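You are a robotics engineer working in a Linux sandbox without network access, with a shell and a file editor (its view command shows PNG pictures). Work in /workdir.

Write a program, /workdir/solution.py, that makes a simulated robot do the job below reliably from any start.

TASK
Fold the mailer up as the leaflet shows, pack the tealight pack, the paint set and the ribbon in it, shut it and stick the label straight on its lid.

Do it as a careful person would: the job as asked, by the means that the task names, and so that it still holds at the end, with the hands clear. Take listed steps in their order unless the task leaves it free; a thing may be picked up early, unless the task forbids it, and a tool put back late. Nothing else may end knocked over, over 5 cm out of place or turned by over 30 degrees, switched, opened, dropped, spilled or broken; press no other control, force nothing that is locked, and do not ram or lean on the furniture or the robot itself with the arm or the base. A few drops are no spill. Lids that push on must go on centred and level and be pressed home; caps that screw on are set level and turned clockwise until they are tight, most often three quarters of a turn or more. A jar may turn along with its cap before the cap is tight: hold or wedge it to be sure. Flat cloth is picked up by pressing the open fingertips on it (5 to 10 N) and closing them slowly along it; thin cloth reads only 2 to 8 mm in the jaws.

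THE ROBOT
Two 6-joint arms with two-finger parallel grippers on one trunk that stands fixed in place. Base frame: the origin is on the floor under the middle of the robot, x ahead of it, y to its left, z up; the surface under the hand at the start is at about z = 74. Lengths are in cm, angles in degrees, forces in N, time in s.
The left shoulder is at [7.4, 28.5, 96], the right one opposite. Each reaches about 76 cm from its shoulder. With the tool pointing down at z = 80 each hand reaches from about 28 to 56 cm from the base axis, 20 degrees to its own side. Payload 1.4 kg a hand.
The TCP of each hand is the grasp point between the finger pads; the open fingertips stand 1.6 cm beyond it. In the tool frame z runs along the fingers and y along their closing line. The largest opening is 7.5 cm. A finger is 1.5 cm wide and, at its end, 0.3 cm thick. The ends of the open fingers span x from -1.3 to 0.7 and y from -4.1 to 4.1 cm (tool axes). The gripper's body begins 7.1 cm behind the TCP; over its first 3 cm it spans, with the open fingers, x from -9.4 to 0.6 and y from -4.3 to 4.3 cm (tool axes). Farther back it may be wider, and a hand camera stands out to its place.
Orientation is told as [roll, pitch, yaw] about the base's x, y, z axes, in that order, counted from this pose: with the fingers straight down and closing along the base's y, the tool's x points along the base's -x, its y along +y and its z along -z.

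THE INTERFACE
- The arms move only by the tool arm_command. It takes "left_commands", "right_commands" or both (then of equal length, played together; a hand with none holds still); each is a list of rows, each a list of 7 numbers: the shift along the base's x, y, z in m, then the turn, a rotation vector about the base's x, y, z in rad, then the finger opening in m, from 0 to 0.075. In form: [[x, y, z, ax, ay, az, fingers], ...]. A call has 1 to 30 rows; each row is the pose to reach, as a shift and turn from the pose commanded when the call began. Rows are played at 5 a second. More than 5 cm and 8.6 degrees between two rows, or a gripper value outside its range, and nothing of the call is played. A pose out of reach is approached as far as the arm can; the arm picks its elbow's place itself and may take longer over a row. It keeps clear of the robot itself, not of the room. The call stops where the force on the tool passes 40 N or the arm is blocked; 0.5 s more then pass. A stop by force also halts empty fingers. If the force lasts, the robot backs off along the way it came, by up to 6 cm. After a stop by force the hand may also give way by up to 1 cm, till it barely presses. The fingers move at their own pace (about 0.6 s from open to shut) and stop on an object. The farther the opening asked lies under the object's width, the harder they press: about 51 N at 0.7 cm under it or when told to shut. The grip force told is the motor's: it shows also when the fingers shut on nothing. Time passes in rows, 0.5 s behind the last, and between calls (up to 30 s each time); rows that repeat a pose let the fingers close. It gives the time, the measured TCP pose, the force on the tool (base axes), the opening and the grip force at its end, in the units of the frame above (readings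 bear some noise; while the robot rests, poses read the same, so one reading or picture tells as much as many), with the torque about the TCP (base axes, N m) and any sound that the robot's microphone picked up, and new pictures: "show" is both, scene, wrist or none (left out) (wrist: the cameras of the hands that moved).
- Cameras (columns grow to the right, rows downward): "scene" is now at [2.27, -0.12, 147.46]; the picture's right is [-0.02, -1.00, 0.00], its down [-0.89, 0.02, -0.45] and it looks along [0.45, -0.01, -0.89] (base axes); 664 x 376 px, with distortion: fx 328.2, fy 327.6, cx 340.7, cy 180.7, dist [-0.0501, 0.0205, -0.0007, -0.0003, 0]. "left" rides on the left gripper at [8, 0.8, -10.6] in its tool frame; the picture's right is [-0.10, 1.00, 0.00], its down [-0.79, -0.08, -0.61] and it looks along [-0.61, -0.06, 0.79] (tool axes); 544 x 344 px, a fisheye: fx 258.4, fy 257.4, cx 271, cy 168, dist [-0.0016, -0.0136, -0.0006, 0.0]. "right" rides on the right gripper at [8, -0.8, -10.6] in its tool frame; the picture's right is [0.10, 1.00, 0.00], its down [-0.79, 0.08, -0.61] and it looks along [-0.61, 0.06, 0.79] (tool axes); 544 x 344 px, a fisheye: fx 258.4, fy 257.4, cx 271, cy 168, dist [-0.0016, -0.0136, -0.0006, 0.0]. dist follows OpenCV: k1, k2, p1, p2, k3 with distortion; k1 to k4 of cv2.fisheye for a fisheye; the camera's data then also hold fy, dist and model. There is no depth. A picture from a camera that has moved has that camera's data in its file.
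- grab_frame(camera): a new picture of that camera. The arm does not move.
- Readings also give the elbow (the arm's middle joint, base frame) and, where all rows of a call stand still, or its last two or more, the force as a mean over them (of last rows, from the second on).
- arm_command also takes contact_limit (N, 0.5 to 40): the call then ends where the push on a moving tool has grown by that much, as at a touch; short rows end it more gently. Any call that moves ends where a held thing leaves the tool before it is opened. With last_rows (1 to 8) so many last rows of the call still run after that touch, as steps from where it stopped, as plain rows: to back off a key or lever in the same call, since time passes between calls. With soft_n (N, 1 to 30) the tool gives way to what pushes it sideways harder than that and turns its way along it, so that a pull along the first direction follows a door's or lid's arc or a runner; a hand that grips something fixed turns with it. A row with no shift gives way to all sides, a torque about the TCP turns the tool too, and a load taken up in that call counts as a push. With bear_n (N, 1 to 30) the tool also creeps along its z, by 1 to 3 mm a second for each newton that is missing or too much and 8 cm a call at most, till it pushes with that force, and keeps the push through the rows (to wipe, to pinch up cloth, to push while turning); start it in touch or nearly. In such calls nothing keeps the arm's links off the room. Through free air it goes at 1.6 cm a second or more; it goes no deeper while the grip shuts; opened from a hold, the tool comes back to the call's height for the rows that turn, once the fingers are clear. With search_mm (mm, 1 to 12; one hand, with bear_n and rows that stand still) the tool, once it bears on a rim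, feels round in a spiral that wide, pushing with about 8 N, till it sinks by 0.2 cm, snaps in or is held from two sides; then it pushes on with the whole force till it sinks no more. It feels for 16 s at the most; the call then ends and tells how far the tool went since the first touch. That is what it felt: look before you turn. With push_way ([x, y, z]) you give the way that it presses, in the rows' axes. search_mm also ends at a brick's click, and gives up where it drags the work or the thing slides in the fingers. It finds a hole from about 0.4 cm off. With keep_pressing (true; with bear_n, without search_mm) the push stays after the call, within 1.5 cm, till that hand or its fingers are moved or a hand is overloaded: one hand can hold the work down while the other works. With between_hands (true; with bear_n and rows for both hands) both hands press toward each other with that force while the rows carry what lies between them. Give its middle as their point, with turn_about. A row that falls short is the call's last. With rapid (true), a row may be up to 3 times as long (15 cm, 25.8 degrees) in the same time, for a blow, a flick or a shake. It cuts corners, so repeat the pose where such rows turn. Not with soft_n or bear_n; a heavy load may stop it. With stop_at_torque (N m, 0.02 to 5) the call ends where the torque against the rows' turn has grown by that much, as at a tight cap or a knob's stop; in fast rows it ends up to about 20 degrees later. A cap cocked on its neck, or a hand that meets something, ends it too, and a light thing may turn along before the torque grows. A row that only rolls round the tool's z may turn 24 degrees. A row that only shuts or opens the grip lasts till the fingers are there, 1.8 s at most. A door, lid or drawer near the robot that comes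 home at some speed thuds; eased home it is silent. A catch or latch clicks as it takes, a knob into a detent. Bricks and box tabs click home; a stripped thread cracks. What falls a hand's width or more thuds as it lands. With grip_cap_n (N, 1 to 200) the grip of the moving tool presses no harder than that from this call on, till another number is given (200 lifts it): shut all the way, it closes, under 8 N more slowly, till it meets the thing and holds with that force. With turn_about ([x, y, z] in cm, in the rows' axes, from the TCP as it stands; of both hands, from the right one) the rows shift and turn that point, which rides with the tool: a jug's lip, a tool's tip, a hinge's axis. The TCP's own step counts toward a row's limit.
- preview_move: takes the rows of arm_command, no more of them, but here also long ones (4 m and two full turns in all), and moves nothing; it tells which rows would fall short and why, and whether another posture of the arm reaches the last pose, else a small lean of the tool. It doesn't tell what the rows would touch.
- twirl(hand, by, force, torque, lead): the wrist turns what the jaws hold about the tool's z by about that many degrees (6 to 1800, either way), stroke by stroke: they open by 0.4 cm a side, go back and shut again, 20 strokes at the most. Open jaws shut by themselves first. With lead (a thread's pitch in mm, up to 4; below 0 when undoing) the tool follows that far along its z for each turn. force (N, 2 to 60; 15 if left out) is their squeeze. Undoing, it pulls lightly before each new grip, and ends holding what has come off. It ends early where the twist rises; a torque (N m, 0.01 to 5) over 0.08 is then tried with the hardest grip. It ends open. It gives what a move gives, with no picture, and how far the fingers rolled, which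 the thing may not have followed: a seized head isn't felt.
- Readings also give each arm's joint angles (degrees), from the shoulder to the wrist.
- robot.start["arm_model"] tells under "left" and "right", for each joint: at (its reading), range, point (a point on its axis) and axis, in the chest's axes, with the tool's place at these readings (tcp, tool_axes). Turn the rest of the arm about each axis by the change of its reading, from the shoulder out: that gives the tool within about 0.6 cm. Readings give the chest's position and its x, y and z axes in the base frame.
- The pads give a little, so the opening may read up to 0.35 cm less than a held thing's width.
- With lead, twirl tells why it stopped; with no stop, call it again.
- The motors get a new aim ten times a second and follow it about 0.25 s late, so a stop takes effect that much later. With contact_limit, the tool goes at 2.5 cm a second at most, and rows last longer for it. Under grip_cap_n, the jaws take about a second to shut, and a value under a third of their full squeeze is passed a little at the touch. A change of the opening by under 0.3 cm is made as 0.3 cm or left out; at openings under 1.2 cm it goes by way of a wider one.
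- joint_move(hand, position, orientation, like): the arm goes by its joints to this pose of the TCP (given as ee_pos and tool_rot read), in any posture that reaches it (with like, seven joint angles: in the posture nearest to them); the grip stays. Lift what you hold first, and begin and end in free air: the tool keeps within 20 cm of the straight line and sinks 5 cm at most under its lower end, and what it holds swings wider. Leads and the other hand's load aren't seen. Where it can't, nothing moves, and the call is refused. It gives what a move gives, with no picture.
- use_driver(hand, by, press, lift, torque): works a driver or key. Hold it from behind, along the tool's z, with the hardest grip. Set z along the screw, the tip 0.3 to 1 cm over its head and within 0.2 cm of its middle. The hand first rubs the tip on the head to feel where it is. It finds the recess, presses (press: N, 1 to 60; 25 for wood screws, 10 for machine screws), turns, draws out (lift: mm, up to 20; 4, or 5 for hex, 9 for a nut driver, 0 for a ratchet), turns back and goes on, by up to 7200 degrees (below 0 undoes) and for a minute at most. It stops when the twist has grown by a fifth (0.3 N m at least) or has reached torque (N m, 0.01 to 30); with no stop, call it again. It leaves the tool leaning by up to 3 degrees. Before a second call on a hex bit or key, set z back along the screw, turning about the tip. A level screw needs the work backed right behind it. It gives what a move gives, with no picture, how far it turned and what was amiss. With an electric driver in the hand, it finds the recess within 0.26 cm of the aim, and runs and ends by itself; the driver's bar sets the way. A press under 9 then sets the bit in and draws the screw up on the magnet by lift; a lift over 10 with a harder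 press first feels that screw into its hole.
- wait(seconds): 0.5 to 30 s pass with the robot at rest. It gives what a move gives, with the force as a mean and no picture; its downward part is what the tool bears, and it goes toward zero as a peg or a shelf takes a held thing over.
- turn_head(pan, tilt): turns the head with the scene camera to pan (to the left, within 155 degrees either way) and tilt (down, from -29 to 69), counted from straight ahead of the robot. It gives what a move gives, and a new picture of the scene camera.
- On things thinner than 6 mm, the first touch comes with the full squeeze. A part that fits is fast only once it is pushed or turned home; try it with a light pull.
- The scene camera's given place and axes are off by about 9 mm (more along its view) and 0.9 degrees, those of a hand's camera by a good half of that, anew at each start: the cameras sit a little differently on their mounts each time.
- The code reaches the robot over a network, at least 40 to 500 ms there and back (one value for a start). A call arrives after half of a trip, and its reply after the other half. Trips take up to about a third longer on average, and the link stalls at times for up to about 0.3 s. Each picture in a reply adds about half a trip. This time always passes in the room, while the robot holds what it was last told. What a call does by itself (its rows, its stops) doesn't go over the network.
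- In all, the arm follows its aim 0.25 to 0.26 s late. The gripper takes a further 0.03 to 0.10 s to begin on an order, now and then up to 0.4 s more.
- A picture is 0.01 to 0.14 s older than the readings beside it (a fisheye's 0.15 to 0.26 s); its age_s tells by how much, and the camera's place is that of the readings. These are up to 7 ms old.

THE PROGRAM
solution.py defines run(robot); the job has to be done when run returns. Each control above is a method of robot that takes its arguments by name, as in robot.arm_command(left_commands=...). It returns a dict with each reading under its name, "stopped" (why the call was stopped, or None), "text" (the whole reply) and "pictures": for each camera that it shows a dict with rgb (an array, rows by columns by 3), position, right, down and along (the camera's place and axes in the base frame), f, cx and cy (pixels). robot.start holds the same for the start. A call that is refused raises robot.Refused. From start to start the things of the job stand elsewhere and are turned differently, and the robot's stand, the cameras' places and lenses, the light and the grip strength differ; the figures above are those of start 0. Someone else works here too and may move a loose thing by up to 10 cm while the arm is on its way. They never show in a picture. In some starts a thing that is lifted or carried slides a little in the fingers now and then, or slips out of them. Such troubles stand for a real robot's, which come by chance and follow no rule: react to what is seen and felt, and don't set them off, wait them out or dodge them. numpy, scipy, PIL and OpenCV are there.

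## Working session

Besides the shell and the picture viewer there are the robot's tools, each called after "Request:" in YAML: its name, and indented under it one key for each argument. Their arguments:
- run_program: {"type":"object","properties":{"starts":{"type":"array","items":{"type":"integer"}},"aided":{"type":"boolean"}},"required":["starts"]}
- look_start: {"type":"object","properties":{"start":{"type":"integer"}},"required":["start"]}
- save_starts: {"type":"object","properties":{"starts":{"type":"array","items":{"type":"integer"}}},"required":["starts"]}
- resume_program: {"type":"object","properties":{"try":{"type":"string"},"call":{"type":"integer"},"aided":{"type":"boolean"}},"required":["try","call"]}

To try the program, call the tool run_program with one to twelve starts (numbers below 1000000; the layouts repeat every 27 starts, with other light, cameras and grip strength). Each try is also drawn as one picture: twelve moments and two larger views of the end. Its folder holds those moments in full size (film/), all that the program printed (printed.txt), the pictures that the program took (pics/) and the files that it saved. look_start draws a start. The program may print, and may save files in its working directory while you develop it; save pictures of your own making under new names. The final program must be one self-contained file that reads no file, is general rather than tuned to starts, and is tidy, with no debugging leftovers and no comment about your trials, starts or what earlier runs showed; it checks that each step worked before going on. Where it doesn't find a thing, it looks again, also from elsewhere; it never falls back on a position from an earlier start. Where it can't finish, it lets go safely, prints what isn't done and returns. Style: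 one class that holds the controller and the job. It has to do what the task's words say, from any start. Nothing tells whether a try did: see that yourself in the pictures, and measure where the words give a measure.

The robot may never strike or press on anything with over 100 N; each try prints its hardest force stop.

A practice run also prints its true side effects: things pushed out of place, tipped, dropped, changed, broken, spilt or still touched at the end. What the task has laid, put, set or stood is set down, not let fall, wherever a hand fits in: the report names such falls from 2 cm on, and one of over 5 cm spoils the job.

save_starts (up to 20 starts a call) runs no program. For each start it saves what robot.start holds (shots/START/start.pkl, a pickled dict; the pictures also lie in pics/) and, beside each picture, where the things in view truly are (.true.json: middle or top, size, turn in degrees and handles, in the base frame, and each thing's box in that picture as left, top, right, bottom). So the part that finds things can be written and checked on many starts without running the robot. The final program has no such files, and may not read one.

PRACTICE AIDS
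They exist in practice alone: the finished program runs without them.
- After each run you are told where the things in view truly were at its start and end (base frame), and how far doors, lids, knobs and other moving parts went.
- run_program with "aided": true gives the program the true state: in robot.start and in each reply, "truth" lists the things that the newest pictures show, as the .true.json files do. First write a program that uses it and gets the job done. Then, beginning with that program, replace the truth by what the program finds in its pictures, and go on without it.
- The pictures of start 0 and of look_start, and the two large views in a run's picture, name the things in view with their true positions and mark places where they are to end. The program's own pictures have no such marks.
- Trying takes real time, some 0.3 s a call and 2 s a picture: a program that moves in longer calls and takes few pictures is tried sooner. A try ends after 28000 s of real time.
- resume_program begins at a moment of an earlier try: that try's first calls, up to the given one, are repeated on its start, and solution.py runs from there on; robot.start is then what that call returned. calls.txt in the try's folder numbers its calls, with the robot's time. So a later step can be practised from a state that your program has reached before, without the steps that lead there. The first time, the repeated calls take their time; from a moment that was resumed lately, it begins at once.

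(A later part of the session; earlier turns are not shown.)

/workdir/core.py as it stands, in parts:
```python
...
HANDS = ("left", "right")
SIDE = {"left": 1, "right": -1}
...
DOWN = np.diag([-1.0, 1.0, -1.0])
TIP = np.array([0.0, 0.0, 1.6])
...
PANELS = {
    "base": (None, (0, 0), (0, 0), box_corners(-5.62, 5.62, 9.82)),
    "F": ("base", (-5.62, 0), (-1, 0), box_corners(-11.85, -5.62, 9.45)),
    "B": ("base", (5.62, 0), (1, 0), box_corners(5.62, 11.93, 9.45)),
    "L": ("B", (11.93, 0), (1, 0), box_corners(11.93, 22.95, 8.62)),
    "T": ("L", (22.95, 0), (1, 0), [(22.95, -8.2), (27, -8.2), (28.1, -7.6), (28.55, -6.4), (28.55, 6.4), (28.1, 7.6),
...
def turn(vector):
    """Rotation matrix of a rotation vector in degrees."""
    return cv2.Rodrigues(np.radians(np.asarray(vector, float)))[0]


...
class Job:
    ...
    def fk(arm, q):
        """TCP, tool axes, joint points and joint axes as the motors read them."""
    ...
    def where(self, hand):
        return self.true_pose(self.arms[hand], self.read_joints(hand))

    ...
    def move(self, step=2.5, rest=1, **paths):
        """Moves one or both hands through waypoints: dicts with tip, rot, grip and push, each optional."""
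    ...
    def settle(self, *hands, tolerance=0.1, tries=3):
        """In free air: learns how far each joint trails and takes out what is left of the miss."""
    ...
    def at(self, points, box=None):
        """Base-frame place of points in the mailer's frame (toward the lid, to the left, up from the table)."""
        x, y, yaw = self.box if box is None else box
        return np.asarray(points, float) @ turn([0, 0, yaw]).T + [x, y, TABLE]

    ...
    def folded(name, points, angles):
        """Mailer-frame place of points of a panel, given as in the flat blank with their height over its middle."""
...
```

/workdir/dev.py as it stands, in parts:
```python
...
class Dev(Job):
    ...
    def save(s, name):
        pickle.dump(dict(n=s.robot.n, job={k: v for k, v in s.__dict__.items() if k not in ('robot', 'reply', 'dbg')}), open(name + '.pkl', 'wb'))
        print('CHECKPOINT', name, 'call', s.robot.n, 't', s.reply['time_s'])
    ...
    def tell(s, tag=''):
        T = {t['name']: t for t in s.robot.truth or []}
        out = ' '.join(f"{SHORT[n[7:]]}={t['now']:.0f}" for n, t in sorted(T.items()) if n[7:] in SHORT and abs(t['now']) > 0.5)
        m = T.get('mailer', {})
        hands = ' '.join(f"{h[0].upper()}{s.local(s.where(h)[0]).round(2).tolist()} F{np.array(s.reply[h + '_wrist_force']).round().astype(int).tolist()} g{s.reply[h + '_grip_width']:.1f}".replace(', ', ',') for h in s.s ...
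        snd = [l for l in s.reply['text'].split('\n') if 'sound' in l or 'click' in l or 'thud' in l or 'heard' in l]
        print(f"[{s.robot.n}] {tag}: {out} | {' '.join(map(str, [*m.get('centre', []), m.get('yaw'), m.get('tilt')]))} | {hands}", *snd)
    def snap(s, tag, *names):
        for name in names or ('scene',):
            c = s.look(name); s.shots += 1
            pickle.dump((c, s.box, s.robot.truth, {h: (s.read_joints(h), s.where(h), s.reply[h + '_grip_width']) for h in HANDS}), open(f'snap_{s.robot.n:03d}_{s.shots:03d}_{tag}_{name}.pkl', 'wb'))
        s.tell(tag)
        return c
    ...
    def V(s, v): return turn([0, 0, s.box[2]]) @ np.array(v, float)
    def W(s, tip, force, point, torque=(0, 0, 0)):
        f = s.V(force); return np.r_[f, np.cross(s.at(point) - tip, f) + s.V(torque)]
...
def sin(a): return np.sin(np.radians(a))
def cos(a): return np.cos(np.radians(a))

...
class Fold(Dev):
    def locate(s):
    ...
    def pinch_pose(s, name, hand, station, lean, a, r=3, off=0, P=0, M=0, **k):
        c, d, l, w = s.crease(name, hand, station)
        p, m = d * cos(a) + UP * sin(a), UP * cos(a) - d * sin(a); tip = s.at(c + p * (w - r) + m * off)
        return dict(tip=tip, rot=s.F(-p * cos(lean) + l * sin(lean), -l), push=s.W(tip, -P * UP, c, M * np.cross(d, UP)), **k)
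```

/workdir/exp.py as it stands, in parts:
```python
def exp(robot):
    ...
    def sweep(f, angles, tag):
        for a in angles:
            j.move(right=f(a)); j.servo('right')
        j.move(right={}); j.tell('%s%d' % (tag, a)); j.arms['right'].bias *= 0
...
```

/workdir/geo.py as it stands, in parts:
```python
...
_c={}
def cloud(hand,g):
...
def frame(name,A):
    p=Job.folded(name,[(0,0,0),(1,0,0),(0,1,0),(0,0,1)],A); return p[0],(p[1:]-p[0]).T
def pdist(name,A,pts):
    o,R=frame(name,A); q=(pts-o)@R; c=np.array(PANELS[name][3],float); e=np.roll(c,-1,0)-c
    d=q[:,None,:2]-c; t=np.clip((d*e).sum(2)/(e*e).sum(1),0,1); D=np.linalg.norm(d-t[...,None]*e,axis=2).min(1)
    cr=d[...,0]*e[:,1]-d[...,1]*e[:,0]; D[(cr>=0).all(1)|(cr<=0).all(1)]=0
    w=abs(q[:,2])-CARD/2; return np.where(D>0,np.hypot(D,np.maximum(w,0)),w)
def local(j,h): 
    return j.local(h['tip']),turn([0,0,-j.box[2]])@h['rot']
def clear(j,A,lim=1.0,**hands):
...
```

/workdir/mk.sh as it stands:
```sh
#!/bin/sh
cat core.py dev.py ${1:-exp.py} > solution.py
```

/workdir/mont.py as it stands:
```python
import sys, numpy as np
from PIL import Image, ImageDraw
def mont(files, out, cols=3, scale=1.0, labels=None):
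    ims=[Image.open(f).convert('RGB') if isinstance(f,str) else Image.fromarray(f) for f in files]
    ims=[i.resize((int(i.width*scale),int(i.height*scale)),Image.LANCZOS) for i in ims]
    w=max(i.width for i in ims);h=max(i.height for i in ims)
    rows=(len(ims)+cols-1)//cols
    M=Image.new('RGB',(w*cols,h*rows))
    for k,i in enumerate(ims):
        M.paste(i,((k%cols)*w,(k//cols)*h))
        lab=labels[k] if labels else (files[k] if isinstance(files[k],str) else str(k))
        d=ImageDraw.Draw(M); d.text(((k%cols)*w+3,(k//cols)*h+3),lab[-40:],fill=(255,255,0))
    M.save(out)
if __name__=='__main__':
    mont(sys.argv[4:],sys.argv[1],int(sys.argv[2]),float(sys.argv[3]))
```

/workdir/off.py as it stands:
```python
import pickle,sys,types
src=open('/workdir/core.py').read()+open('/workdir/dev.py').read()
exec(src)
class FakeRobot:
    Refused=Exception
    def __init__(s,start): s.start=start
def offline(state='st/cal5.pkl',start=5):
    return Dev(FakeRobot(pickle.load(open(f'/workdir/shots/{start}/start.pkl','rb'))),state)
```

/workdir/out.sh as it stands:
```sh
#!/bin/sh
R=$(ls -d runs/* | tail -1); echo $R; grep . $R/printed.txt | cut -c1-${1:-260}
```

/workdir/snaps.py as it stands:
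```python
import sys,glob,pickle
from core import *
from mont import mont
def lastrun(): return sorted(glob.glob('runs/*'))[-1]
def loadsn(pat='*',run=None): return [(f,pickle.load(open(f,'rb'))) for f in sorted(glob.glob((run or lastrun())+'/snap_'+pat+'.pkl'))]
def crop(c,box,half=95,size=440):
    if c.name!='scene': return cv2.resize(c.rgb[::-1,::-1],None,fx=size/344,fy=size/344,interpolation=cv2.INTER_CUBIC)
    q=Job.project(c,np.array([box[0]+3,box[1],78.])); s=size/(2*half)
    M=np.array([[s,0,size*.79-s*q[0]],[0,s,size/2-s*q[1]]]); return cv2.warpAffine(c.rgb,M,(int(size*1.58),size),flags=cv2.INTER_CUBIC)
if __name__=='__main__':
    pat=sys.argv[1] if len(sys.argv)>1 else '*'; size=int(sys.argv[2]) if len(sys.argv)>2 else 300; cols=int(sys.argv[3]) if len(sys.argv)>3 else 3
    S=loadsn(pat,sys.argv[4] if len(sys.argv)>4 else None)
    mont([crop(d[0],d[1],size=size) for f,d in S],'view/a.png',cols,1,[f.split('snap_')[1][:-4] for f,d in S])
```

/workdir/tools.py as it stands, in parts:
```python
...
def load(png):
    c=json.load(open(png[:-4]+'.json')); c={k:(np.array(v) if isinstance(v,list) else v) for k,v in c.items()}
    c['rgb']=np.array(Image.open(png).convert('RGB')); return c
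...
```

```bash
cd /workdir; ls view start0/pics shots/5 shots/5/pics runs | head -90; python3 -c "
import json;d=json.load(open('shots/5/pics/000_scene.true.json'))
for t in (d if isinstance(d,list) else d.get('things',d)): print(json.dumps(t)[:330])"
```

```text
runs:
003_start0
004_start0
005_start0
005_start5
005_start7
006_start0
007_start0
008_start5
009_start5
010_start5
011_start5
012_start5
013_start5
014_start5
015_start5
016_start5
017_start5
018_start5
019_start5
020_start5
021_start5
022_start5
023_start5

shots/5:
pics
start.pkl

shots/5/pics:
000_left.json
000_left.png
000_left.true.json
000_right.json
000_right.png
000_right.true.json
000_scene.json
000_scene.png
000_scene.true.json

start0/pics:
000_left.json
000_left.png
000_right.json
000_right.png
000_scene.json
000_scene.png

view:
a.png
b.png
{"name": "mailer", "centre": [42.6, -3.6, 74.1], "size": [19.6, 11.3, 0.3], "yaw": -86.0, "tilt": 0, "foot_top_z": [74.0, 74.3], "box": [331, 217, 411, 260]}
{"name": "tealight pack", "centre": [42.2, -40.5, 75.9], "size": [8.2, 4.2, 2.0], "yaw": -73.0, "tilt": 0, "foot_top_z": [74.9, 76.9], "box": [500, 237, 542, 262]}
{"name": "mailer inside", "top": [43.0, -3.6, 74.3], "size": [15.2, 8.6], "yaw": -86.0}
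{"name": "paint set", "centre": [50.9, -38.3, 75.9], "size": [8.8, 3.2, 2.0], "yaw": -80.0, "tilt": 0, "foot_top_z": [74.9, 76.9], "box": [486, 210, 525, 226]}
{"name": "ribbon", "centre": [59.6, -36.1, 75.8], "size": [5.2, 5.2, 1.8], "yaw": -76.0, "tilt": 0, "foot_top_z": [74.9, 76.7], "box": [480, 181, 502, 199]}
{"name": "label", "centre": [54.5, 31.0, 81.5], "size": [9.0, 6.6, 0.0], "yaw": -90.0, "tilt": 0, "foot_top_z": [81.5, 81.6]}
{"name": "mailer left front ear", "centre": [33.0, 7.7, 74.1], "handles": [[33.3, 9.7, 74.1]], "moves": "turns", "axis": [1.0, 0.08, 0.0], "pivot": [33.0, 5.2, 74.1], "now": -0.0, "shut_open": [90.0, 0.0], "box": [310, 257, 332, 281]}
{"name": "mailer front wall", "centre": [33.8, -4.3, 74.1], "moves": "turns", "axis": [-0.08, 1.0, 0.0], "pivot": [36.9, -4.0, 74.1], "now": -0.0, "shut_open": [90.0, 0.0], "box": [330, 256, 413, 285]}
{"name": "mailer left outer wall", "centre": [41.6, 9.4, 74.1], "moves": "turns", "axis": [1.0, 0.08, 0.0], "pivot": [41.8, 6.2, 74.1], "now": -0.0, "shut_open": [90.0, 0.0], "box": [310, 238, 332, 257]}
{"name": "mailer left wall top", "centre": [41.3, 12.8, 74.1], "moves": "turns", "axis": [1.0, 0.08, 0.0], "pivot": [41.3, 12.5, 74.1], "now": 0.0, "shut_open": [90.0, 0.0], "box": [303, 242, 306, 255]}
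{"name": "mailer left inner wall", "centre": [41.0, 16.3, 74.1], "handles": [[40.9, 18.6, 74.1]], "moves": "turns", "axis": [1.0, 0.08, 0.0], "pivot": [41.3, 13.2, 74.1], "now": 0.0, "shut_open": [90.0, 0.0], "box": [278, 241, 304, 255]}
{"name": "mailer left back ear", "centre": [50.3, 9.0, 74.1], "handles": [[49.8, 10.9, 74.1]], "moves": "turns", "axis": [1.0, 0.08, 0.0], "pivot": [50.7, 6.6, 74.1], "now": 0.0, "shut_open": [90.0, 0.0]}
{"name": "mailer right front ear", "centre": [34.9, -16.2, 74.1], "handles": [[35.4, -18.1, 74.1]], "moves": "turns", "axis": [-1.0, -0.08, 0.0], "pivot": [34.5, -13.7, 74.1], "now": -0.0, "shut_open": [90.0, 0.0], "box": [410, 260, 434, 284]}
{"name": "mailer back wall", "centre": [51.4, -2.9, 74.1], "moves": "turns", "axis": [0.08, -1.0, 0.0], "pivot": [48.2, -3.2, 74.1], "now": -0.0, "shut_open": [90.0, 0.0], "box": [341, 198, 406, 219]}
{"name": "mailer right outer wall", "centre": [43.6, -16.6, 74.1], "moves": "turns", "axis": [-1.0, -0.08, 0.0], "pivot": [43.3, -13.4, 74.1], "now": -0.0, "shut_open": [90.0, 0.0], "box": [407, 218, 438, 261]}
{"name": "mailer right wall top", "centre": [43.8, -20.0, 74.1], "moves": "turns", "axis": [-1.0, -0.08, 0.0], "pivot": [43.8, -19.7, 74.1], "now": 0.0, "shut_open": [90.0, 0.0], "box": [431, 220, 440, 259]}
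```

View /workdir/start0/pics/000_scene.png

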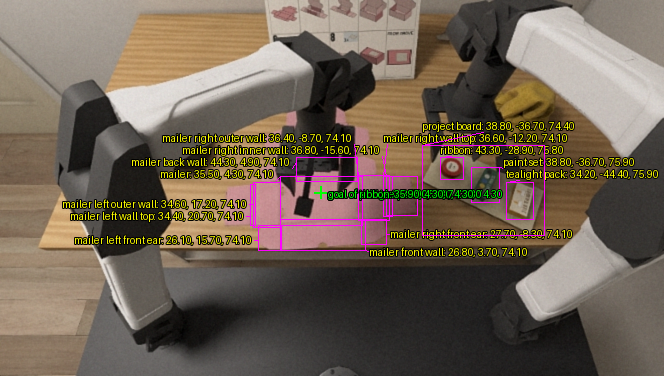

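```bash
cd /workdir; cat >> dev.py <<'EOF'
    def lean(s, hand, yaw, out, back):
        sd = SIDE[hand]
        return turn([0, 0, s.box[2]]) @ turn([-sd * out, -back, 0]) @ turn([0, 0, -sd * yaw]) @ DOWN
    def poke(s, name, u, v, angles, rot, gap=.9, force=0, **k):
        p = s.folded(name, [(u, v, -gap), (u, v, 1 - gap)], angles)
        return dict(tip=s.at(p[0]), rot=rot, push=s.V(force * (p[1] - p[0])), **k)
EOF
sed -i 's/return Dev(FakeRobot/return Fold(FakeRobot/' off.py
cat > t1.py <<'EOF'
from geo import *
j=offline(); j.box=np.array([42,0,0.])
hold=lambda a,v=4,l=30: j.pinch_pose('F','left',v,l,a,grip=.3)
for a in (45,50,60,90,115): print('hold',a,clear(j,{'F':a},left=hold(a)))
print('front ear')
for e in (-10,45,90,135,170):
    A={'F':90,'rfe':e}; print(e,clear(j,A,left=hold(90),right=j.poke('rfe',-5.62-3,-9.45-3.5,A,j.lean('right',90,25,0),grip=0)))
print('wing')
for b,f,o in ((15,50,(0,50,10)),(30,90,(0,50,10)),(60,90,(0,45,0)),(90,90,(0,45,0)),(110,70,(0,40,0)),(130,50,(0,35,0)),(145,50,(0,35,0)),(145,45,(0,35,0))):
    A={'F':f,'rfe':88,'B':b}; print(b,clear(j,A,left=hold(f),right=j.poke('rw',18.5,-11.5,A,j.lean('right',*o),gap=1.5 if b<70 else .7,grip=0)))
print('back ear')
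for e,o in ((-10,(0,40,0)),(45,(20,35,10)),(90,(45,25,20)),(135,(80,20,25)),(170,(90,20,25))):
    A={'F':90,'rfe':88,'B':79,'rbe':e}; print(e,clear(j,A,left=hold(90),right=j.poke('rbe',5.62+3,-9.45-3.5,A,j.lean('right',*o),grip=0)))
EOF
python3 t1.py
```

```text
hold 45 Lm22 ROBOT:motor=0.2 F:f+=0.0 F:f-=0.0
hold 50 Lm24 ROBOT:motor=2.5 F:f+=0.0 F:f-=0.0
hold 60 Lm31 F:f+=0.0 F:f-=0.0
hold 90 Lm60 F:f+=0.0 F:f-=0.0
hold 115 Lm35 F:f+=0.0 F:f-=0.0
front ear
-10 Lm60 F:f+=0.0 F:f-=0.0 | Rm51 rfe:f+=0.5 rfe:f-=-0.1 | hands=8.1
45 Lm60 F:f+=0.0 F:f-=0.0 | Rm55 rfe:f+=-0.1 rfe:f-=-0.1 | hands=8.0
90 Lm60 F:f+=0.0 F:f-=0.0 | Rm57 rfe:f+=-0.1 rfe:f-=-0.1 | hands=5.7
135 Lm60 F:f+=0.0 F:f-=0.0 | Rm61 rfe:f+=-0.1 rfe:f-=0.1 | hands=3.0
170 Lm60 F:f+=0.0 F:f-=0.0 | Rm63 F:f+=0.1 rfe:f+=-0.1 rfe:f-=0.7 | hands=1.6
wing
15 Lm24 ROBOT:motor=2.5 F:f+=0.0 F:f-=0.0 | Rm-99 rw:f+=-0.1 rw:f-=-0.1 | hands=27.5
30 Lm60 F:f+=0.0 F:f-=0.0 | Rm25 rw:f+=-0.1 rw:f-=-0.1 | hands=21.2
60 Lm60 F:f+=0.0 F:f-=0.0 | Rm-99 rw:f+=-0.1 rw:f-=-0.1 | hands=18.9
90 Lm60 F:f+=0.0 F:f-=0.0 | Rm31 rw:f+=-0.1 rw:f-=-0.1 | hands=13.8
110 Lm39 F:f+=0.0 F:f-=0.0 | Rm39 rw:f+=-0.1 rw:f-=-0.1 | hands=14.6
130 Lm24 ROBOT:motor=2.5 F:f+=0.0 F:f-=0.0 | Rm47 rw:f+=0.1 rw:f-=-0.0 | hands=15.1
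145 Lm24 ROBOT:motor=2.5 F:f+=0.0 F:f-=0.0 L:body=0.9 T:body=-0.1 T:f+=-0.1 T:motor=0.1 T:rack=-0.1 | Rm51 rw:f+=0.2 rw:f-=0.1 | hands=14.2
145 Lm22 ROBOT:motor=0.2 F:f+=0.0 F:f-=0.0 T:body=-0.1 T:rack=-0.1 | Rm51 rw:f+=0.2 rw:f-=0.1 | hands=14.5
back ear
-10 Lm60 F:f+=0.0 F:f-=0.0 | Rm41 rbe:f+=-0.1 rbe:f-=-0.1 rw:rack=0.6 | hands=17.6
45 Lm60 F:f+=0.0 F:f-=0.0 | Rm53 rbe:f+=0.2 rbe:f-=0.7 rw:body=-0.1 rw:f+=-0.1 rw:rack=0.5 | hands=13.1
90 Lm60 F:f+=0.0 F:f-=0.0 | Rm62 rbe:f+=-0.1 rbe:f-=0.4 rw:body=0.1 rw:f-=0.9 rw:rack=0.7 | hands=6.0
135 Lm60 F:f+=0.0 F:f-=0.0 | Rm59 rbe:f+=0.4 rbe:f-=0.3 | hands=1.4
170 Lm60 F:f+=0.0 F:f-=0.0 | Rm63 rbe:f+=0.7 rbe:f-=0.5 | hands=0.7
```

```bash
cd /workdir; cat lay.py; python3 lay.py
```

```text
import json,glob,numpy as np,cv2
from core import *
def truth(n):
    T={}
    for f in sorted(glob.glob(f'/workdir/shots/{n}/pics/*.true.json')):
        d=json.load(open(f))
        for t in (d if isinstance(d,list) else d.get('things',d)): T[t['name']]=t
    return T
def rect(t):
    c=np.array(t.get('centre',t.get('top'))[:2]); a,b=np.array(t['size'][:2])/2; R=turn([0,0,t['yaw']])[:2,:2]
    return np.array([(a,b),(-a,b),(-a,-b),(a,-b)])@R.T+c
if __name__=='__main__':
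    s=2.0; tiles=[]
    for n in range(27):
        T=truth(n); im=np.full((int(85*s),int(125*s),3),255,np.uint8)
        P=lambda p:np.round(np.stack([(60-np.asarray(p)[...,1])*s,(90-np.asarray(p)[...,0])*s],-1)).astype(np.int32)
        m=T['mailer']; o=OUTLINE@turn([0,0,m['yaw']+90])[:2,:2].T+m['centre'][:2]
        cv2.fillPoly(im,[P(o)],(200,170,255))
        L=T.get('label')
        if L:
            e=L['centre'][0]-21; cv2.line(im,P([e,60]),P([e,-65]),(0,0,0))
            cv2.fillPoly(im,[P(rect(dict(centre=[L['centre'][0]+5,L['centre'][1]],size=[12,11.8],yaw=L['yaw'])))],(80,80,80))
        if 'paint set' in T and 'ribbon' in T:
            p=np.array(T['paint set']['centre'][:2]); d=np.array(T['ribbon']['centre'][:2])-p
            cv2.fillPoly(im,[P(rect(dict(centre=p,size=[28,13],yaw=np.degrees(np.arctan2(d[1],d[0])))))],(170,210,220))
        for k,c in (('tealight pack',(0,140,255)),('paint set',(0,100,0)),('ribbon',(0,0,200))):
            if k in T: cv2.fillPoly(im,[P(rect(T[k]))],c)
        cv2.line(im,P([15,35]),P([15,-35]),(150,150,150),2); cv2.circle(im,P([40,0]),2,(255,0,0),-1)
        for y in (30,-30): cv2.circle(im,P([6,y]),int(51*s),(220,220,220))
        cv2.putText(im,f"{n} ({m['centre'][0]:.0f},{m['centre'][1]:.0f},{m['yaw']+90:.0f})",(2,12),0,.4,(0,0,0)); cv2.rectangle(im,(0,0),(im.shape[1]-1,im.shape[0]-1),(0,0,0)); tiles.append(im)
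    tiles+=[tiles[0]*0+255]*3
    cv2.imwrite('view/a.png',np.vstack([np.hstack(tiles[i:i+6]) for i in range(0,30,6)]))
```

View /workdir/view/a.png

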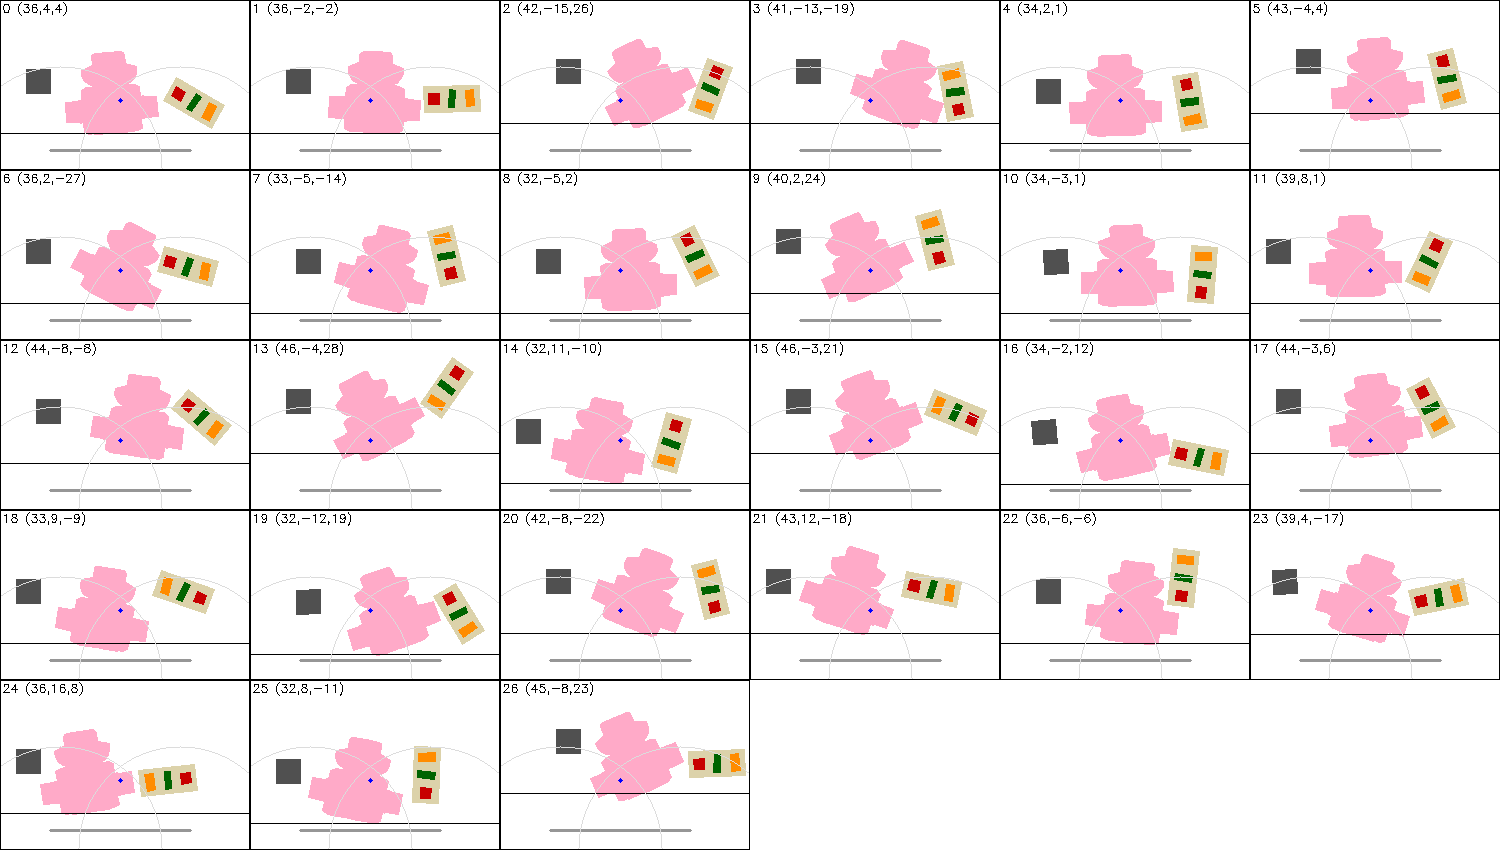

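```bash
cd /workdir; cat > t1.py <<'EOF'
from geo import *
j=offline()
for h in HANDS:
    a=j.arms[h]; print(h,a.zero,a.limits.tolist())
    for q in (np.zeros(6),):
        t,R,P,A=j.fk(a,q); print(t,R.round(3),P,A.round(3),sep='\n')
    print(a.error)
EOF
python3 t1.py
```

```text
left [43.77 16.23 91.01 72.28 90.22 43.65] [[-148.0, 173.0], [-88.0, 118.0], [2.0, 175.0], [-88.0, 88.0], [2.0, 178.0], [-118.0, 118.0]]
[  6.4   13.37 154.28]
[[ 1. -0.  0.]
 [ 0. -0. -1.]
 [ 0.  1. -0.]]
[[  6.01  30.01  91.9 ]
 [  8.01  30.    95.99]
 [  8.01  30.01 122.39]
 [  2.01  30.01 146.89]
 [ -1.95  30.   154.28]
 [  2.    26.47 154.28]]
[[ 0.  0. -1.]
 [-0.  1.  0.]
 [-0.  1.  0.]
 [-0.  1.  0.]
 [-1. -0. -0.]
 [-0.  1.  0.]]
[-0.04 -0.21  0.36  2.26  1.23  4.45  0.45 -0.06 -0.35  0.54 -0.27  0.06  0.83  0.54 -0.47 -0.06 -0.28  0.24 -0.16 -0.04 -0.14]
right [-47.36   4.58  89.09  86.01  90.59 -47.21] [[-148.0, 173.0], [-88.0, 118.0], [2.0, 175.0], [-88.0, 88.0], [2.0, 178.0], [-118.0, 118.0]]
[  6.42 -13.36 154.29]
[[ 1. -0. -0.]
 [ 0. -0.  1.]
 [-0. -1. -0.]]
[[  6.01 -29.99  91.9 ]
 [  8.01 -29.99  95.99]
 [  8.01 -29.99 122.39]
 [  2.02 -29.99 146.9 ]
 [ -1.94 -29.99 154.29]
 [  2.02 -26.45 154.29]]
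[[ 0.  0.  1.]
 [-0.  1.  0.]
 [-0.  1.  0.]
 [-0.  1.  0.]
 [ 1.  0. -0.]
 [-0.  1. -0.]]
[ 0.3   0.28 -0.15 -0.17  1.4  -2.75 -0.37  0.42 -0.05 -0.92 -0.79  0.42 -0.29  0.22  0.83 -0.25 -0.25 -0.13 -0.03 -0.05  0.04]
```

```bash
cd /workdir; cat > opt.py <<'EOF'
"""Offline search of tool orientations along a sweep."""
from geo import *
from scipy.spatial import cKDTree
LIM=np.array([[-148,173],[-88,118],[2,175],[-88,88],[2,178],[-118,118.]])
def aik(hand,tip,R):
    sd=SIDE[hand]; W=tip-R@[4.4,0,18.23]-[6,30*sd,96]; ph=np.degrees(np.arctan2(W[1],W[0])); A=turn([0,0,-ph])@R; z=A[:,2]
    q5=np.degrees(np.arccos(np.clip(-sd*z[1],-1,1))); s=np.degrees(np.arctan2(z[0],z[2]))%360
    dx,dz=np.hypot(*W[:2])-2-7.39*sin(s),W[2]-7.39*cos(s); d=np.hypot(dx,dz); slack=51.62-d
    e=np.degrees(np.arccos(np.clip((d*d-26.4**2-25.22**2)/(2*26.4*25.22),-1,1)))
    q2=np.degrees(np.arctan2(dx,dz)-np.arctan2(25.22*sin(e),26.4+25.22*cos(e))); q3=e+13.76
    x=turn([sd*q5,0,0])@turn([0,-s,0])@A[:,0]; q6=np.degrees(np.arctan2(-x[2],x[0]))
    return np.array([-sd*ph,q2,q3,s-q2-q3,q5,q6]),slack
def amargin(hand,tip,R):
    q,slack=aik(hand,tip,R); return min(np.minimum(q-LIM[:,0],LIM[:,1]-q).min()/6,slack)
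BOXES=[(38,-2,0),(41,-2,0),(38,14,0),(40,10,0)]
def coarse(hand,g,_c={}):
    if (hand,g) not in _c:
        c,lab=cloud(hand,g); _,i=np.unique((c/np.where(c[:,2:]>-4,.5,1.3)).round(),axis=0,return_index=True); _c[hand,g]=c[i],lab[i]
    return _c[hand,g]
def score(j,hand,A,make,o,touch,other=None,boxes=BOXES,floor=0,detail=False):
    """make(rot) gives the waypoint; touch = panels the fingers may touch."""
    out={}
    for b in boxes:
        j.box=np.array(b,float); h=make(j.lean(hand,*o)); c,lab=coarse(hand,h.get('grip',0)); w=c@h['rot'].T+h['tip']
        out['reach']=min(out.get('reach',9),amargin(hand,h['tip'],h['rot']))
        out['robot']=min(out.get('robot',9),np.hypot(np.maximum(w[:,0]-15,0),np.maximum(w[:,2]-91,0)).min()-2)
    if min(out.values())<-1 and not detail: return min(out.values())-2
    p=j.local(w); far=c[:,2]<-5
    out['table']=p[far,2].min()-floor
    for n in PANELS:
        o_,R_=frame(n,A); ctr=o_+R_@np.r_[np.mean(PANELS[n][3],0),0]
        k=np.linalg.norm(p-ctr,axis=1)<16
        if n in touch: k&=far
        if k.any(): out[n]=pdist(n,A,p[k]).min()
    if other:
        oh,f=other; g=f(); out['hands']=cKDTree(coarse(oh,g.get('grip',0))[0]@g['rot'].T+g['tip']).query(w)[0].min()-2.5
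    return ' '.join(f'{k}={v:.1f}' for k,v in out.items() if v<2.5) if detail else min(2.5,min(out.values()))
def search(j,hand,keys,yaws=range(-30,151,30),outs=range(0,61,12),backs=range(-12,61,12),pen=.012,**kw):
    G=np.array([(y,o,b) for y in yaws for o in outs for b in backs if np.hypot(o,b)<70]); D=np.linalg.norm((G[:,None]-G)*[.6,1,1],axis=2)
    cost=np.zeros(len(G)); back=[]
    for tag,A,make,touch,other in keys:
        s=np.array([score(j,hand,A,make,o,touch,other,**kw) for o in G]); T=cost[None]+pen*D+1e-4*D**2; back.append(T.argmin(1))
        cost=T.min(1)+np.exp(-1.2*s)*3+2e-3*np.hypot(G[:,1]-20,G[:,2])
    i=cost.argmin(); path=[]
    for b in back[::-1]: path.append(i); i=b[i]
    for (tag,A,make,touch,other),i in zip(keys,path[::-1]): print(tag,G[i].tolist(),score(j,hand,A,make,G[i],touch,other,detail=True,**kw))
EOF
cat > t1.py <<'EOF'
from opt import *
j=offline()
for h in HANDS:
    a=j.arms[h]; t,R=j.fk(a,a.zero+[5,9,-8,-20,14,-60])[:2]; print(aik(h,t+R@TIP,R)[0]-a.zero)
hold=lambda a,v=6,l=30: ('left',lambda: j.pinch_pose('F','left',v,l,a,grip=.3))
P=lambda n,u,v,A,gap=.9: (lambda R: j.poke(n,u,v,A,R,gap=gap,grip=0))
print('wing'); K=[]
for b,f in ((25,90),(60,90),(90,90),(115,70),(145,55)):
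    A={'F':f,'rfe':88,'B':b}; K.append((b,A,P('rw',17.5,-11.3,A,1.5 if b<70 else .7),['rw'],hold(f)))
search(j,'right',K)
print('back ear'); K=[]
for e in (-10,30,60,90,130,170):
    A={'F':90,'rfe':88,'B':79,'rbe':e}; K.append((e,A,P('rbe',5.62+3,-9.45-3.5,A),['rbe','B'],hold(90)))
search(j,'right',K,floor=1)
EOF
time python3 t1.py
```

```text
[  4.97   9.03  -8.01 -20.03  13.99 -60.02]
[  5.02   9.01  -7.97 -20.03  14.   -59.98]
wing
25 [0, 60, 12] rw=2.1
60 [0, 60, 12] rw=2.0
90 [0, 60, 12] rw=1.9
115 [0, 60, 12] rw=2.5
145 [0, 60, 12] rfe=1.7
back ear
-10 [120, 48, 24] rw=2.5
30 [120, 48, 24] 
60 [120, 48, 24] 
90 [120, 36, 12] rfe=1.8
130 [120, 36, 12] rfe=2.1
170 [120, 36, 24] F=1.6 L=2.1 rfe=1.8 rw=2.3
real	0m11.432s
user	0m11.284s
sys	0m0.052s
```

```bash
cd /workdir; cat > exp.py <<'EOF'
def exp(robot):
    j = Fold(robot, '/workdir/st/pinched.pkl'); j.locate(); j.tell('start')
    hold = lambda a, **k: j.pinch_pose('F', 'left', 6, 30, a, **k)
    j.move(right=dict(tip=j.at([-8, -22, 16]), rot=j.lean('right', 90, 25, 0), grip=0), left=[hold(61, r=-8, grip=3), hold(61, r=-1)])
    j.settle('left')
    j.move(left=[hold(61), dict(grip=0, rows=2)], rest=3, grip_cap_n=200); j.tell('pinch')
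    j.move(left=[hold(61, P=8), hold(75, P=10, M=25), hold(90, P=10, M=28)], rest=2); j.locate(); j.snap('up')
    R = j.lean('right', 90, 25, 0)
    ear = lambda e, f=0, r=3: j.poke('rfe', -5.62 - r, -9.45 - 3.5, {'F': 90, 'rfe': e}, R, force=f)
    j.move(right=[ear(-20, r=9), ear(-20)]); j.tell('before')
    for part in (range(0, 91, 15), range(105, 151, 15), [170]):
        j.move(right=[ear(e, 2) for e in part], rest=2); j.tell('ear%d' % part[-1])
    j.move(right=[ear(135), ear(100), ear(80), ear(80, r=10)]); j.locate(); j.snap('ear', 'scene', 'right')
    j.save('ear1')
    up = lambda w, dz: {**w, 'tip': w['tip'] + [0, 0, dz]}
    j.move(left=[hold(75, P=5), hold(58), up(hold(55), 3)], right=dict(tip=j.at([17.5, -22, 10]), rot=j.lean('right', 0, 45, 12))); j.snap('lift')
    j.move(right=[dict(tip=j.at([17.5, -17, 2.5])), dict(tip=j.at([17.5, -10.5, 2.5]))]); j.snap('under', 'scene', 'right')
    wing = lambda b, f=2: j.poke('rw', 17.5, -10.8, {'B': b}, j.lean('right', 0, np.interp(b, [15, 40], [45, 58]), 12), gap=np.interp(b, [30, 90], [1.8, .7]), force=f)
    j.move(left=[hold(58), hold(65, P=8), hold(90, P=12, M=28)]); j.snap('down')
    for part in ([25, 35, 45], [55, 65, 75], [85, 95, 105]):
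        j.move(right=[wing(b) for b in part], left=hold(90, P=12, M=45), rest=2); j.snap('B%d' % part[-1])
    j.move(left=[hold(70, P=10), hold(55, P=8)]); j.tell('F55')
    for part in ([115, 125], [135], [145]):
        j.move(right=[wing(b) for b in part], rest=2); j.snap('B%d' % part[-1])
    j.move(right=[wing(b, 0) for b in (130, 110, 90, 70)] + [dict(tip=j.at([12, -22, 14]))]); j.move(left=[hold(75, P=10, M=25), hold(90, P=10, M=28)]); j.snap('end')
    j.save('B')
EOF
./mk.sh
```

```text
(no output)
```

Request:
resume_program:
  try: "020_start5"
  call: 80
  aided: true

```text
start 5: the program ran to its end; ended at 245 s after 14 calls; force stops 0; side effects: parcel front is still touched; picture: runs/024_start5/film.png
truly, at the start (base frame, cm): mailer middle [42.6, -3.6, 74.1], turned -86.0 degrees; tealight pack middle [42.2, -40.5, 75.9], turned -73.0 degrees; mailer inside top [43.0, -3.6, 74.3], turned -86.0 degrees; paint set middle [50.9, -38.3, 75.9], turned -80.0 degrees; ribbon middle [59.6, -36.1, 75.8], turned -76.0 degrees; label middle [54.5, 31.0, 81.5], turned -90.0 degrees; mailer left front ear middle [33.0, 7.7, 74.1], turned to -0.0 degrees (shut 90.0, open 0.0); mailer front wall middle [33.8, -4.3, 74.1], turned to -0.0 degrees (shut 90.0, open 0.0); mailer left outer wall middle [41.6, 9.4, 74.1], turned to -0.0 degrees (shut 90.0, open 0.0); mailer left wall top middle [41.3, 12.8, 74.1], turned to 0.0 degrees (shut 90.0, open 0.0); mailer left inner wall middle [41.0, 16.3, 74.1], turned to 0.0 degrees (shut 90.0, open 0.0); mailer left back ear middle [50.3, 9.0, 74.1], turned to 0.0 degrees (shut 90.0, open 0.0); mailer right front ear middle [34.9, -16.2, 74.1], turned to -0.0 degrees (shut 90.0, open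 0.0); mailer back wall middle [51.4, -2.9, 74.1], turned to -0.0 degrees (shut 90.0, open 0.0); mailer right outer wall middle [43.6, -16.6, 74.1], turned to -0.0 degrees (shut 90.0, open 0.0); mailer right wall top middle [43.8, -20.0, 74.1], turned to 0.0 degrees (shut 90.0, open 0.0)
truly, at the end (base frame, cm): mailer middle [43.9, -2.9, 74.2], turned -86.0 degrees; tealight pack middle [42.2, -40.5, 75.9], turned -73.0 degrees; mailer inside top [44.3, -2.9, 74.3], turned -86.0 degrees; paint set middle [50.9, -38.3, 75.9], turned -80.0 degrees; ribbon middle [59.6, -36.1, 75.8], turned -76.0 degrees; label middle [54.5, 31.0, 81.5], turned -90.0 degrees; mailer left front ear middle [37.4, 8.6, 77.2], turned to 0.0 degrees (shut 90.0, open 0.0); mailer front wall middle [38.3, -3.3, 77.3], turned to 90.0 degrees (shut 90.0, open 0.0); mailer right front ear middle [41.5, -12.6, 77.2], turned to 91.7 degrees (shut 90.0, open 0.0); mailer left outer wall middle [43.0, 10.0, 74.2], turned to 0.0 degrees (shut 90.0, open 0.0); mailer right outer wall middle [44.9, -15.9, 74.2], turned to 0.2 degrees (shut 90.0, open 0.0); mailer left wall top middle [42.7, 13.5, 74.2], turned to -0.0 degrees (shut 90.0, open 0.0); mailer right wall top middle [45.1, -19.4, 74.2], turned to -0.0 degrees (shut 90.0, open 0.0); mailer right inner wall middle [45.4, -22.8, 74.2], turned to -0.0 degrees (shut 90.0, open 0.0); mailer left inner wall middle [42.5, 16.9, 74.2], turned to -0.0 degrees (shut 90.0, open 0.0); mailer right back ear middle [53.4, -14.3, 74.2], turned to 0.2 degrees (shut 90.0, open 0.0)
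truly, parts that move: mailer left front ear turns from 90 (shut) to 0 (open) degrees: -0 at the start, -0 to -0 on the way, 0 at the end; mailer front wall turns from 90 (shut) to 0 (open) degrees: -0 at the start, -0 to 90 on the way, 90 at the end; mailer left outer wall turns from 90 (shut) to 0 (open) degrees: -0 at the start, -0 to -0 on the way, 0 at the end; mailer left wall top turns from 90 (shut) to 0 (open) degrees: 0 at the start, 0 to 0 on the way, -0 at the end; mailer left inner wall turns from 90 (shut) to 0 (open) degrees: 0 at the start, 0 to 0 on the way, -0 at the end; mailer left back ear turns from 90 (shut) to 0 (open) degrees: 0 at the start, 0 to 0 on the way, 0 at the end; mailer right front ear turns from 90 (shut) to 0 (open) degrees: -0 at the start, -0 to 168.5 on the way, 91.7 at the end; mailer back wall turns from 90 (shut) to 0 (open) degrees: -0 at the start, -0 to 0.1 on the way, -0 at the end
```

```bash
cd /workdir; ./out.sh; python3 snaps.py '*' 250 4
```

```text
runs/024_start5
[80] start: F=62 | 43.4 -3.0 74.2 -86.0 0 | R[-11.49,-4.32,9.25] F[2,1,0] g3.5
[85] pinch: F=61 | 43.9 -3.0 74.2 -87.0 0 | R[-7.92,-21.92,16.08] F[0,1,0] g0.0
[87] up: F=90 | 43.8 -3.0 74.2 -86.0 0 | R[-8.14,-21.96,16.09] F[-1,1,0] g0.0
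[88] before: F=90 | 43.8 -3.0 74.2 -86.0 0 | R[-7.55,-12.38,3.37] F[1,0,1] g0.0
[89] ear90: F=90 rfe=94 | 44.1 -2.8 74.2 -85.0 0 | R[-3.3,-10.12,3.39] F[-3,-4,2] g0.0
[90] ear150: F=90 rfe=163 | 44.1 -2.8 74.2 -85.0 0 | R[-3.97,-7.06,3.11] F[2,-1,-1] g0.0
[91] ear170: F=90 rfe=168 | 43.9 -2.9 74.2 -86.0 0 | R[-4.53,-6.7,3.13] F[4,-1,0] g0.0
[94] ear: F=90 rfe=92 | 43.9 -2.9 74.2 -86.0 0 | R[-2.55,-11.26,10.02] F[0,-2,0] g0.0
CHECKPOINT ear1 call 94 t 243.9
Traceback (most recent call last):
  File "solution.py", line 528, in run
    try: exp(robot)
         ~~~^^^^^^^
  File "solution.py", line 591, in exp
    j.move(left=[hold(75, P=5), hold(58), up(hold(55), 3)], right=dict(tip=j.at([17.5, -22, 10]), rot=j.lean('right', 0, 45, 12))); j.snap('lift')
    ~~~~~~^^^^^^^^^^^^^^^^^^^^^^^^^^^^^^^^^^^^^^^^^^^^^^^^^^^^^^^^^^^^^^^^^^^^^^^^^^^^^^^^^^^^^^^^^^^^^^^^^^^^^^^^^^^^^^^^^^^^^^^^
  File "solution.py", line 185, in move
    raise Failed(f"the {hand} hand can't reach {np.round(tip + shift)}")
<run_path>.Failed: the right hand can't reach [ 63. -24.  84.]
```

```bash
cd /workdir; cp runs/024_start5/ear1.pkl st/; cat > exp.py <<'EOF'
def exp(robot):
    j = Fold(robot, '/workdir/st/ear1.pkl'); j.show = ['right']
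    hold = lambda a, **k: j.pinch_pose('F', 'left', 6, 30, a, **k)
    up = lambda w, dz: {**w, 'tip': w['tip'] + [0, 0, dz]}
    j.move(right=dict(tip=j.at([5, -25, 14])))
    j.move(left=hold(90, P=3, M=28)); j.box = np.array([40.5, 0, 0]); j.move(left=hold(90, P=3, M=28, step=1), rest=2); j.tell('moved'); j.locate()
    j.move(left=[hold(75, P=3), hold(58), up(hold(55), 3)], right=dict(tip=j.at([16.5, -20, 8]), rot=j.lean('right', 0, 45, 20))); j.snap('lift')
    j.move(right=[dict(tip=j.at([16.5, -17, 2.5])), dict(tip=j.at([16.5, -10.5, 2.5]))]); j.snap('under', 'scene', 'right')
    wing = lambda b, f=2: j.poke('rw', 16.5, -10.8, {'B': b}, j.lean('right', 0, np.interp(b, [15, 40], [45, 58]), np.interp(b, [15, 60], [20, 12])), gap=np.interp(b, [30, 90], [1.8, .7]), force=f)
    j.move(left=[hold(58), hold(65, P=8), hold(90, P=12, M=28)]); j.snap('down')
    for part in ([25, 35, 45], [55, 65, 75], [85, 95, 105]):
        j.move(right=[wing(b) for b in part], left=hold(90, P=12, M=45), rest=2); j.snap('B%d' % part[-1])
    j.move(left=[hold(70, P=10), hold(55, P=8)]); j.tell('F55')
    for part in ([115, 125], [135], [145]):
        j.move(right=[wing(b) for b in part], rest=2); j.snap('B%d' % part[-1])
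    j.move(right=[wing(b, 0) for b in (130, 110, 90, 70)] + [dict(tip=j.at([10, -22, 14]))]); j.move(left=[hold(75, P=10, M=25), hold(90, P=10, M=28)]); j.snap('end')
    j.save('B')
EOF
./mk.sh
```

```text
(no output)
```

Request:
resume_program:
  try: "024_start5"
  call: 94
  aided: true

```text
start 5: the program ran to its end; ended at 286 s after 26 calls; force stops 0; side effects: parcel front is still touched; picture: runs/025_start5/film.png
truly, at the start (base frame, cm): mailer middle [42.6, -3.6, 74.1], turned -86.0 degrees; tealight pack middle [42.2, -40.5, 75.9], turned -73.0 degrees; mailer inside top [43.0, -3.6, 74.3], turned -86.0 degrees; paint set middle [50.9, -38.3, 75.9], turned -80.0 degrees; ribbon middle [59.6, -36.1, 75.8], turned -76.0 degrees; label middle [54.5, 31.0, 81.5], turned -90.0 degrees; mailer left front ear middle [33.0, 7.7, 74.1], turned to -0.0 degrees (shut 90.0, open 0.0); mailer front wall middle [33.8, -4.3, 74.1], turned to -0.0 degrees (shut 90.0, open 0.0); mailer left outer wall middle [41.6, 9.4, 74.1], turned to -0.0 degrees (shut 90.0, open 0.0); mailer left wall top middle [41.3, 12.8, 74.1], turned to 0.0 degrees (shut 90.0, open 0.0); mailer left inner wall middle [41.0, 16.3, 74.1], turned to 0.0 degrees (shut 90.0, open 0.0); mailer left back ear middle [50.3, 9.0, 74.1], turned to 0.0 degrees (shut 90.0, open 0.0); mailer right front ear middle [34.9, -16.2, 74.1], turned to -0.0 degrees (shut 90.0, open 0.0); mailer back wall middle [51.4, -2.9, 74.1], turned to -0.0 degrees (shut 90.0, open 0.0); mailer right outer wall middle [43.6, -16.6, 74.1], turned to -0.0 degrees (shut 90.0, open 0.0); mailer right wall top middle [43.8, -20.0, 74.1], turned to 0.0 degrees (shut 90.0, open 0.0)
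truly, at the end (base frame, cm): mailer middle [41.6, -0.6, 74.2], turned -91.0 degrees; tealight pack middle [42.2, -40.5, 75.9], turned -73.0 degrees; mailer inside top [42.0, -0.6, 74.3], turned -91.0 degrees; paint set middle [50.9, -38.3, 75.9], turned -80.0 degrees; ribbon middle [59.6, -36.1, 75.8], turned -76.0 degrees; label middle [54.5, 31.0, 81.5], turned -90.0 degrees; mailer left front ear middle [36.1, 11.5, 77.2], turned to 0.0 degrees (shut 90.0, open 0.0); mailer front wall middle [35.9, -0.5, 77.3], turned to 89.6 degrees (shut 90.0, open 0.0); mailer left outer wall middle [41.8, 12.4, 74.2], turned to 0.7 degrees (shut 90.0, open 0.0); mailer left wall top middle [41.9, 15.9, 74.2], turned to -0.0 degrees (shut 90.0, open 0.0); mailer left inner wall middle [42.0, 19.3, 74.3], turned to -0.0 degrees (shut 90.0, open 0.0); mailer left back ear middle [50.5, 11.2, 74.2], turned to 0.7 degrees (shut 90.0, open 0.0); mailer right front ear middle [38.3, -10.0, 77.2], turned to 91.6 degrees (shut 90.0, open 0.0); mailer back wall middle [50.4, -0.8, 74.1], turned to -0.0 degrees (shut 90.0, open 0.0); mailer right inner wall middle [41.3, -20.5, 74.3], turned to 0.0 degrees (shut 90.0, open 0.0); mailer right back ear middle [50.1, -12.7, 74.2], turned to 0.7 degrees (shut 90.0, open 0.0)
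truly, parts that move: mailer left front ear turns from 90 (shut) to 0 (open) degrees: -0 at the start, -0 to -0 on the way, 0 at the end; mailer front wall turns from 90 (shut) to 0 (open) degrees: -0 at the start, -0 to 90.7 on the way, 89.6 at the end; mailer left outer wall turns from 90 (shut) to 0 (open) degrees: -0 at the start, -0 to 0.8 on the way, 0.7 at the end; mailer left wall top turns from 90 (shut) to 0 (open) degrees: 0 at the start, 0 to 0 on the way, -0 at the end; mailer left inner wall turns from 90 (shut) to 0 (open) degrees: 0 at the start, 0 to 0 on the way, -0 at the end; mailer left back ear turns from 90 (shut) to 0 (open) degrees: 0 at the start, 0 to 0.7 on the way, 0.7 at the end; mailer right front ear turns from 90 (shut) to 0 (open) degrees: -0 at the start, -0 to 168.5 on the way, 91.6 at the end; mailer back wall turns from 90 (shut) to 0 (open) degrees: -0 at the start, -0 to 0.1 on the way, -0 at the end
```

```bash
cd /workdir; ./out.sh; python3 snaps.py '*' 250 4
```

```text
runs/025_start5
[97] moved: F=89 rfe=92 | 41.2 -0.6 74.2 -91.0 0 | R[10.14,-27.81,14.17] F[0,-1,1] g0.0
[99] lift: F=51 lo=1 rfe=92 | 41.8 -0.3 76.4 -90.0 4 | R[16.48,-20.01,7.67] F[2,-2,-1] g0.0
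[102] under: F=51 lo=1 | 41.8 -0.3 76.4 -90.0 4 | R[16.44,-10.3,2.85] F[0,0,0] g0.0
[104] down: F=90 lo=1 rbe=1 rw=1 | 41.6 -0.6 74.2 -91.0 0 | R[16.43,-10.3,2.84] F[-1,0,0] g0.0
[106] B45: F=90 lo=1 rbe=1 rw=1 ro=1 | 41.6 -0.6 74.2 -91.0 0 | R[13.85,-10.37,6.9] F[1,0,0] g0.0
[108] B75: F=90 lo=1 rbe=1 rfe=92 rw=1 ro=1 | 41.6 -0.6 74.2 -91.0 0 | R[8.7,-10.48,10.42] F[1,0,0] g0.0
[110] B105: F=90 lo=1 rbe=1 rfe=92 ro=1 | 41.6 -0.6 74.2 -91.0 0 | R[2.6,-10.74,10.42] F[2,0,-1] g0.0
[111] F55: F=55 lo=1 rbe=1 rfe=92 ro=1 | 41.6 -0.6 74.2 -91.0 0 | R[2.58,-10.73,10.42] F[1,0,0] g0.0
[113] B125: F=55 lo=1 rbe=1 rfe=92 ro=1 | 41.6 -0.6 74.2 -91.0 0 | R[-1.08,-10.79,8.77] F[1,0,0] g0.0
[115] B135: F=55 lo=1 rbe=1 rfe=92 ro=1 | 41.6 -0.6 74.2 -91.0 0 | R[-2.57,-10.95,7.63] F[1,-1,-1] g0.0
[117] B145: F=55 lo=1 rbe=1 rfe=92 ro=1 | 41.6 -0.6 74.2 -91.0 0 | R[-3.76,-11.09,6.45] F[1,0,1] g0.0
[120] end: F=90 lbe=1 lo=1 rbe=1 rfe=92 | 41.6 -0.6 74.2 -91.0 0 | R[10.12,-22.18,14.09] F[-2,0,0] g0.0
CHECKPOINT B call 120 t 285.8
```

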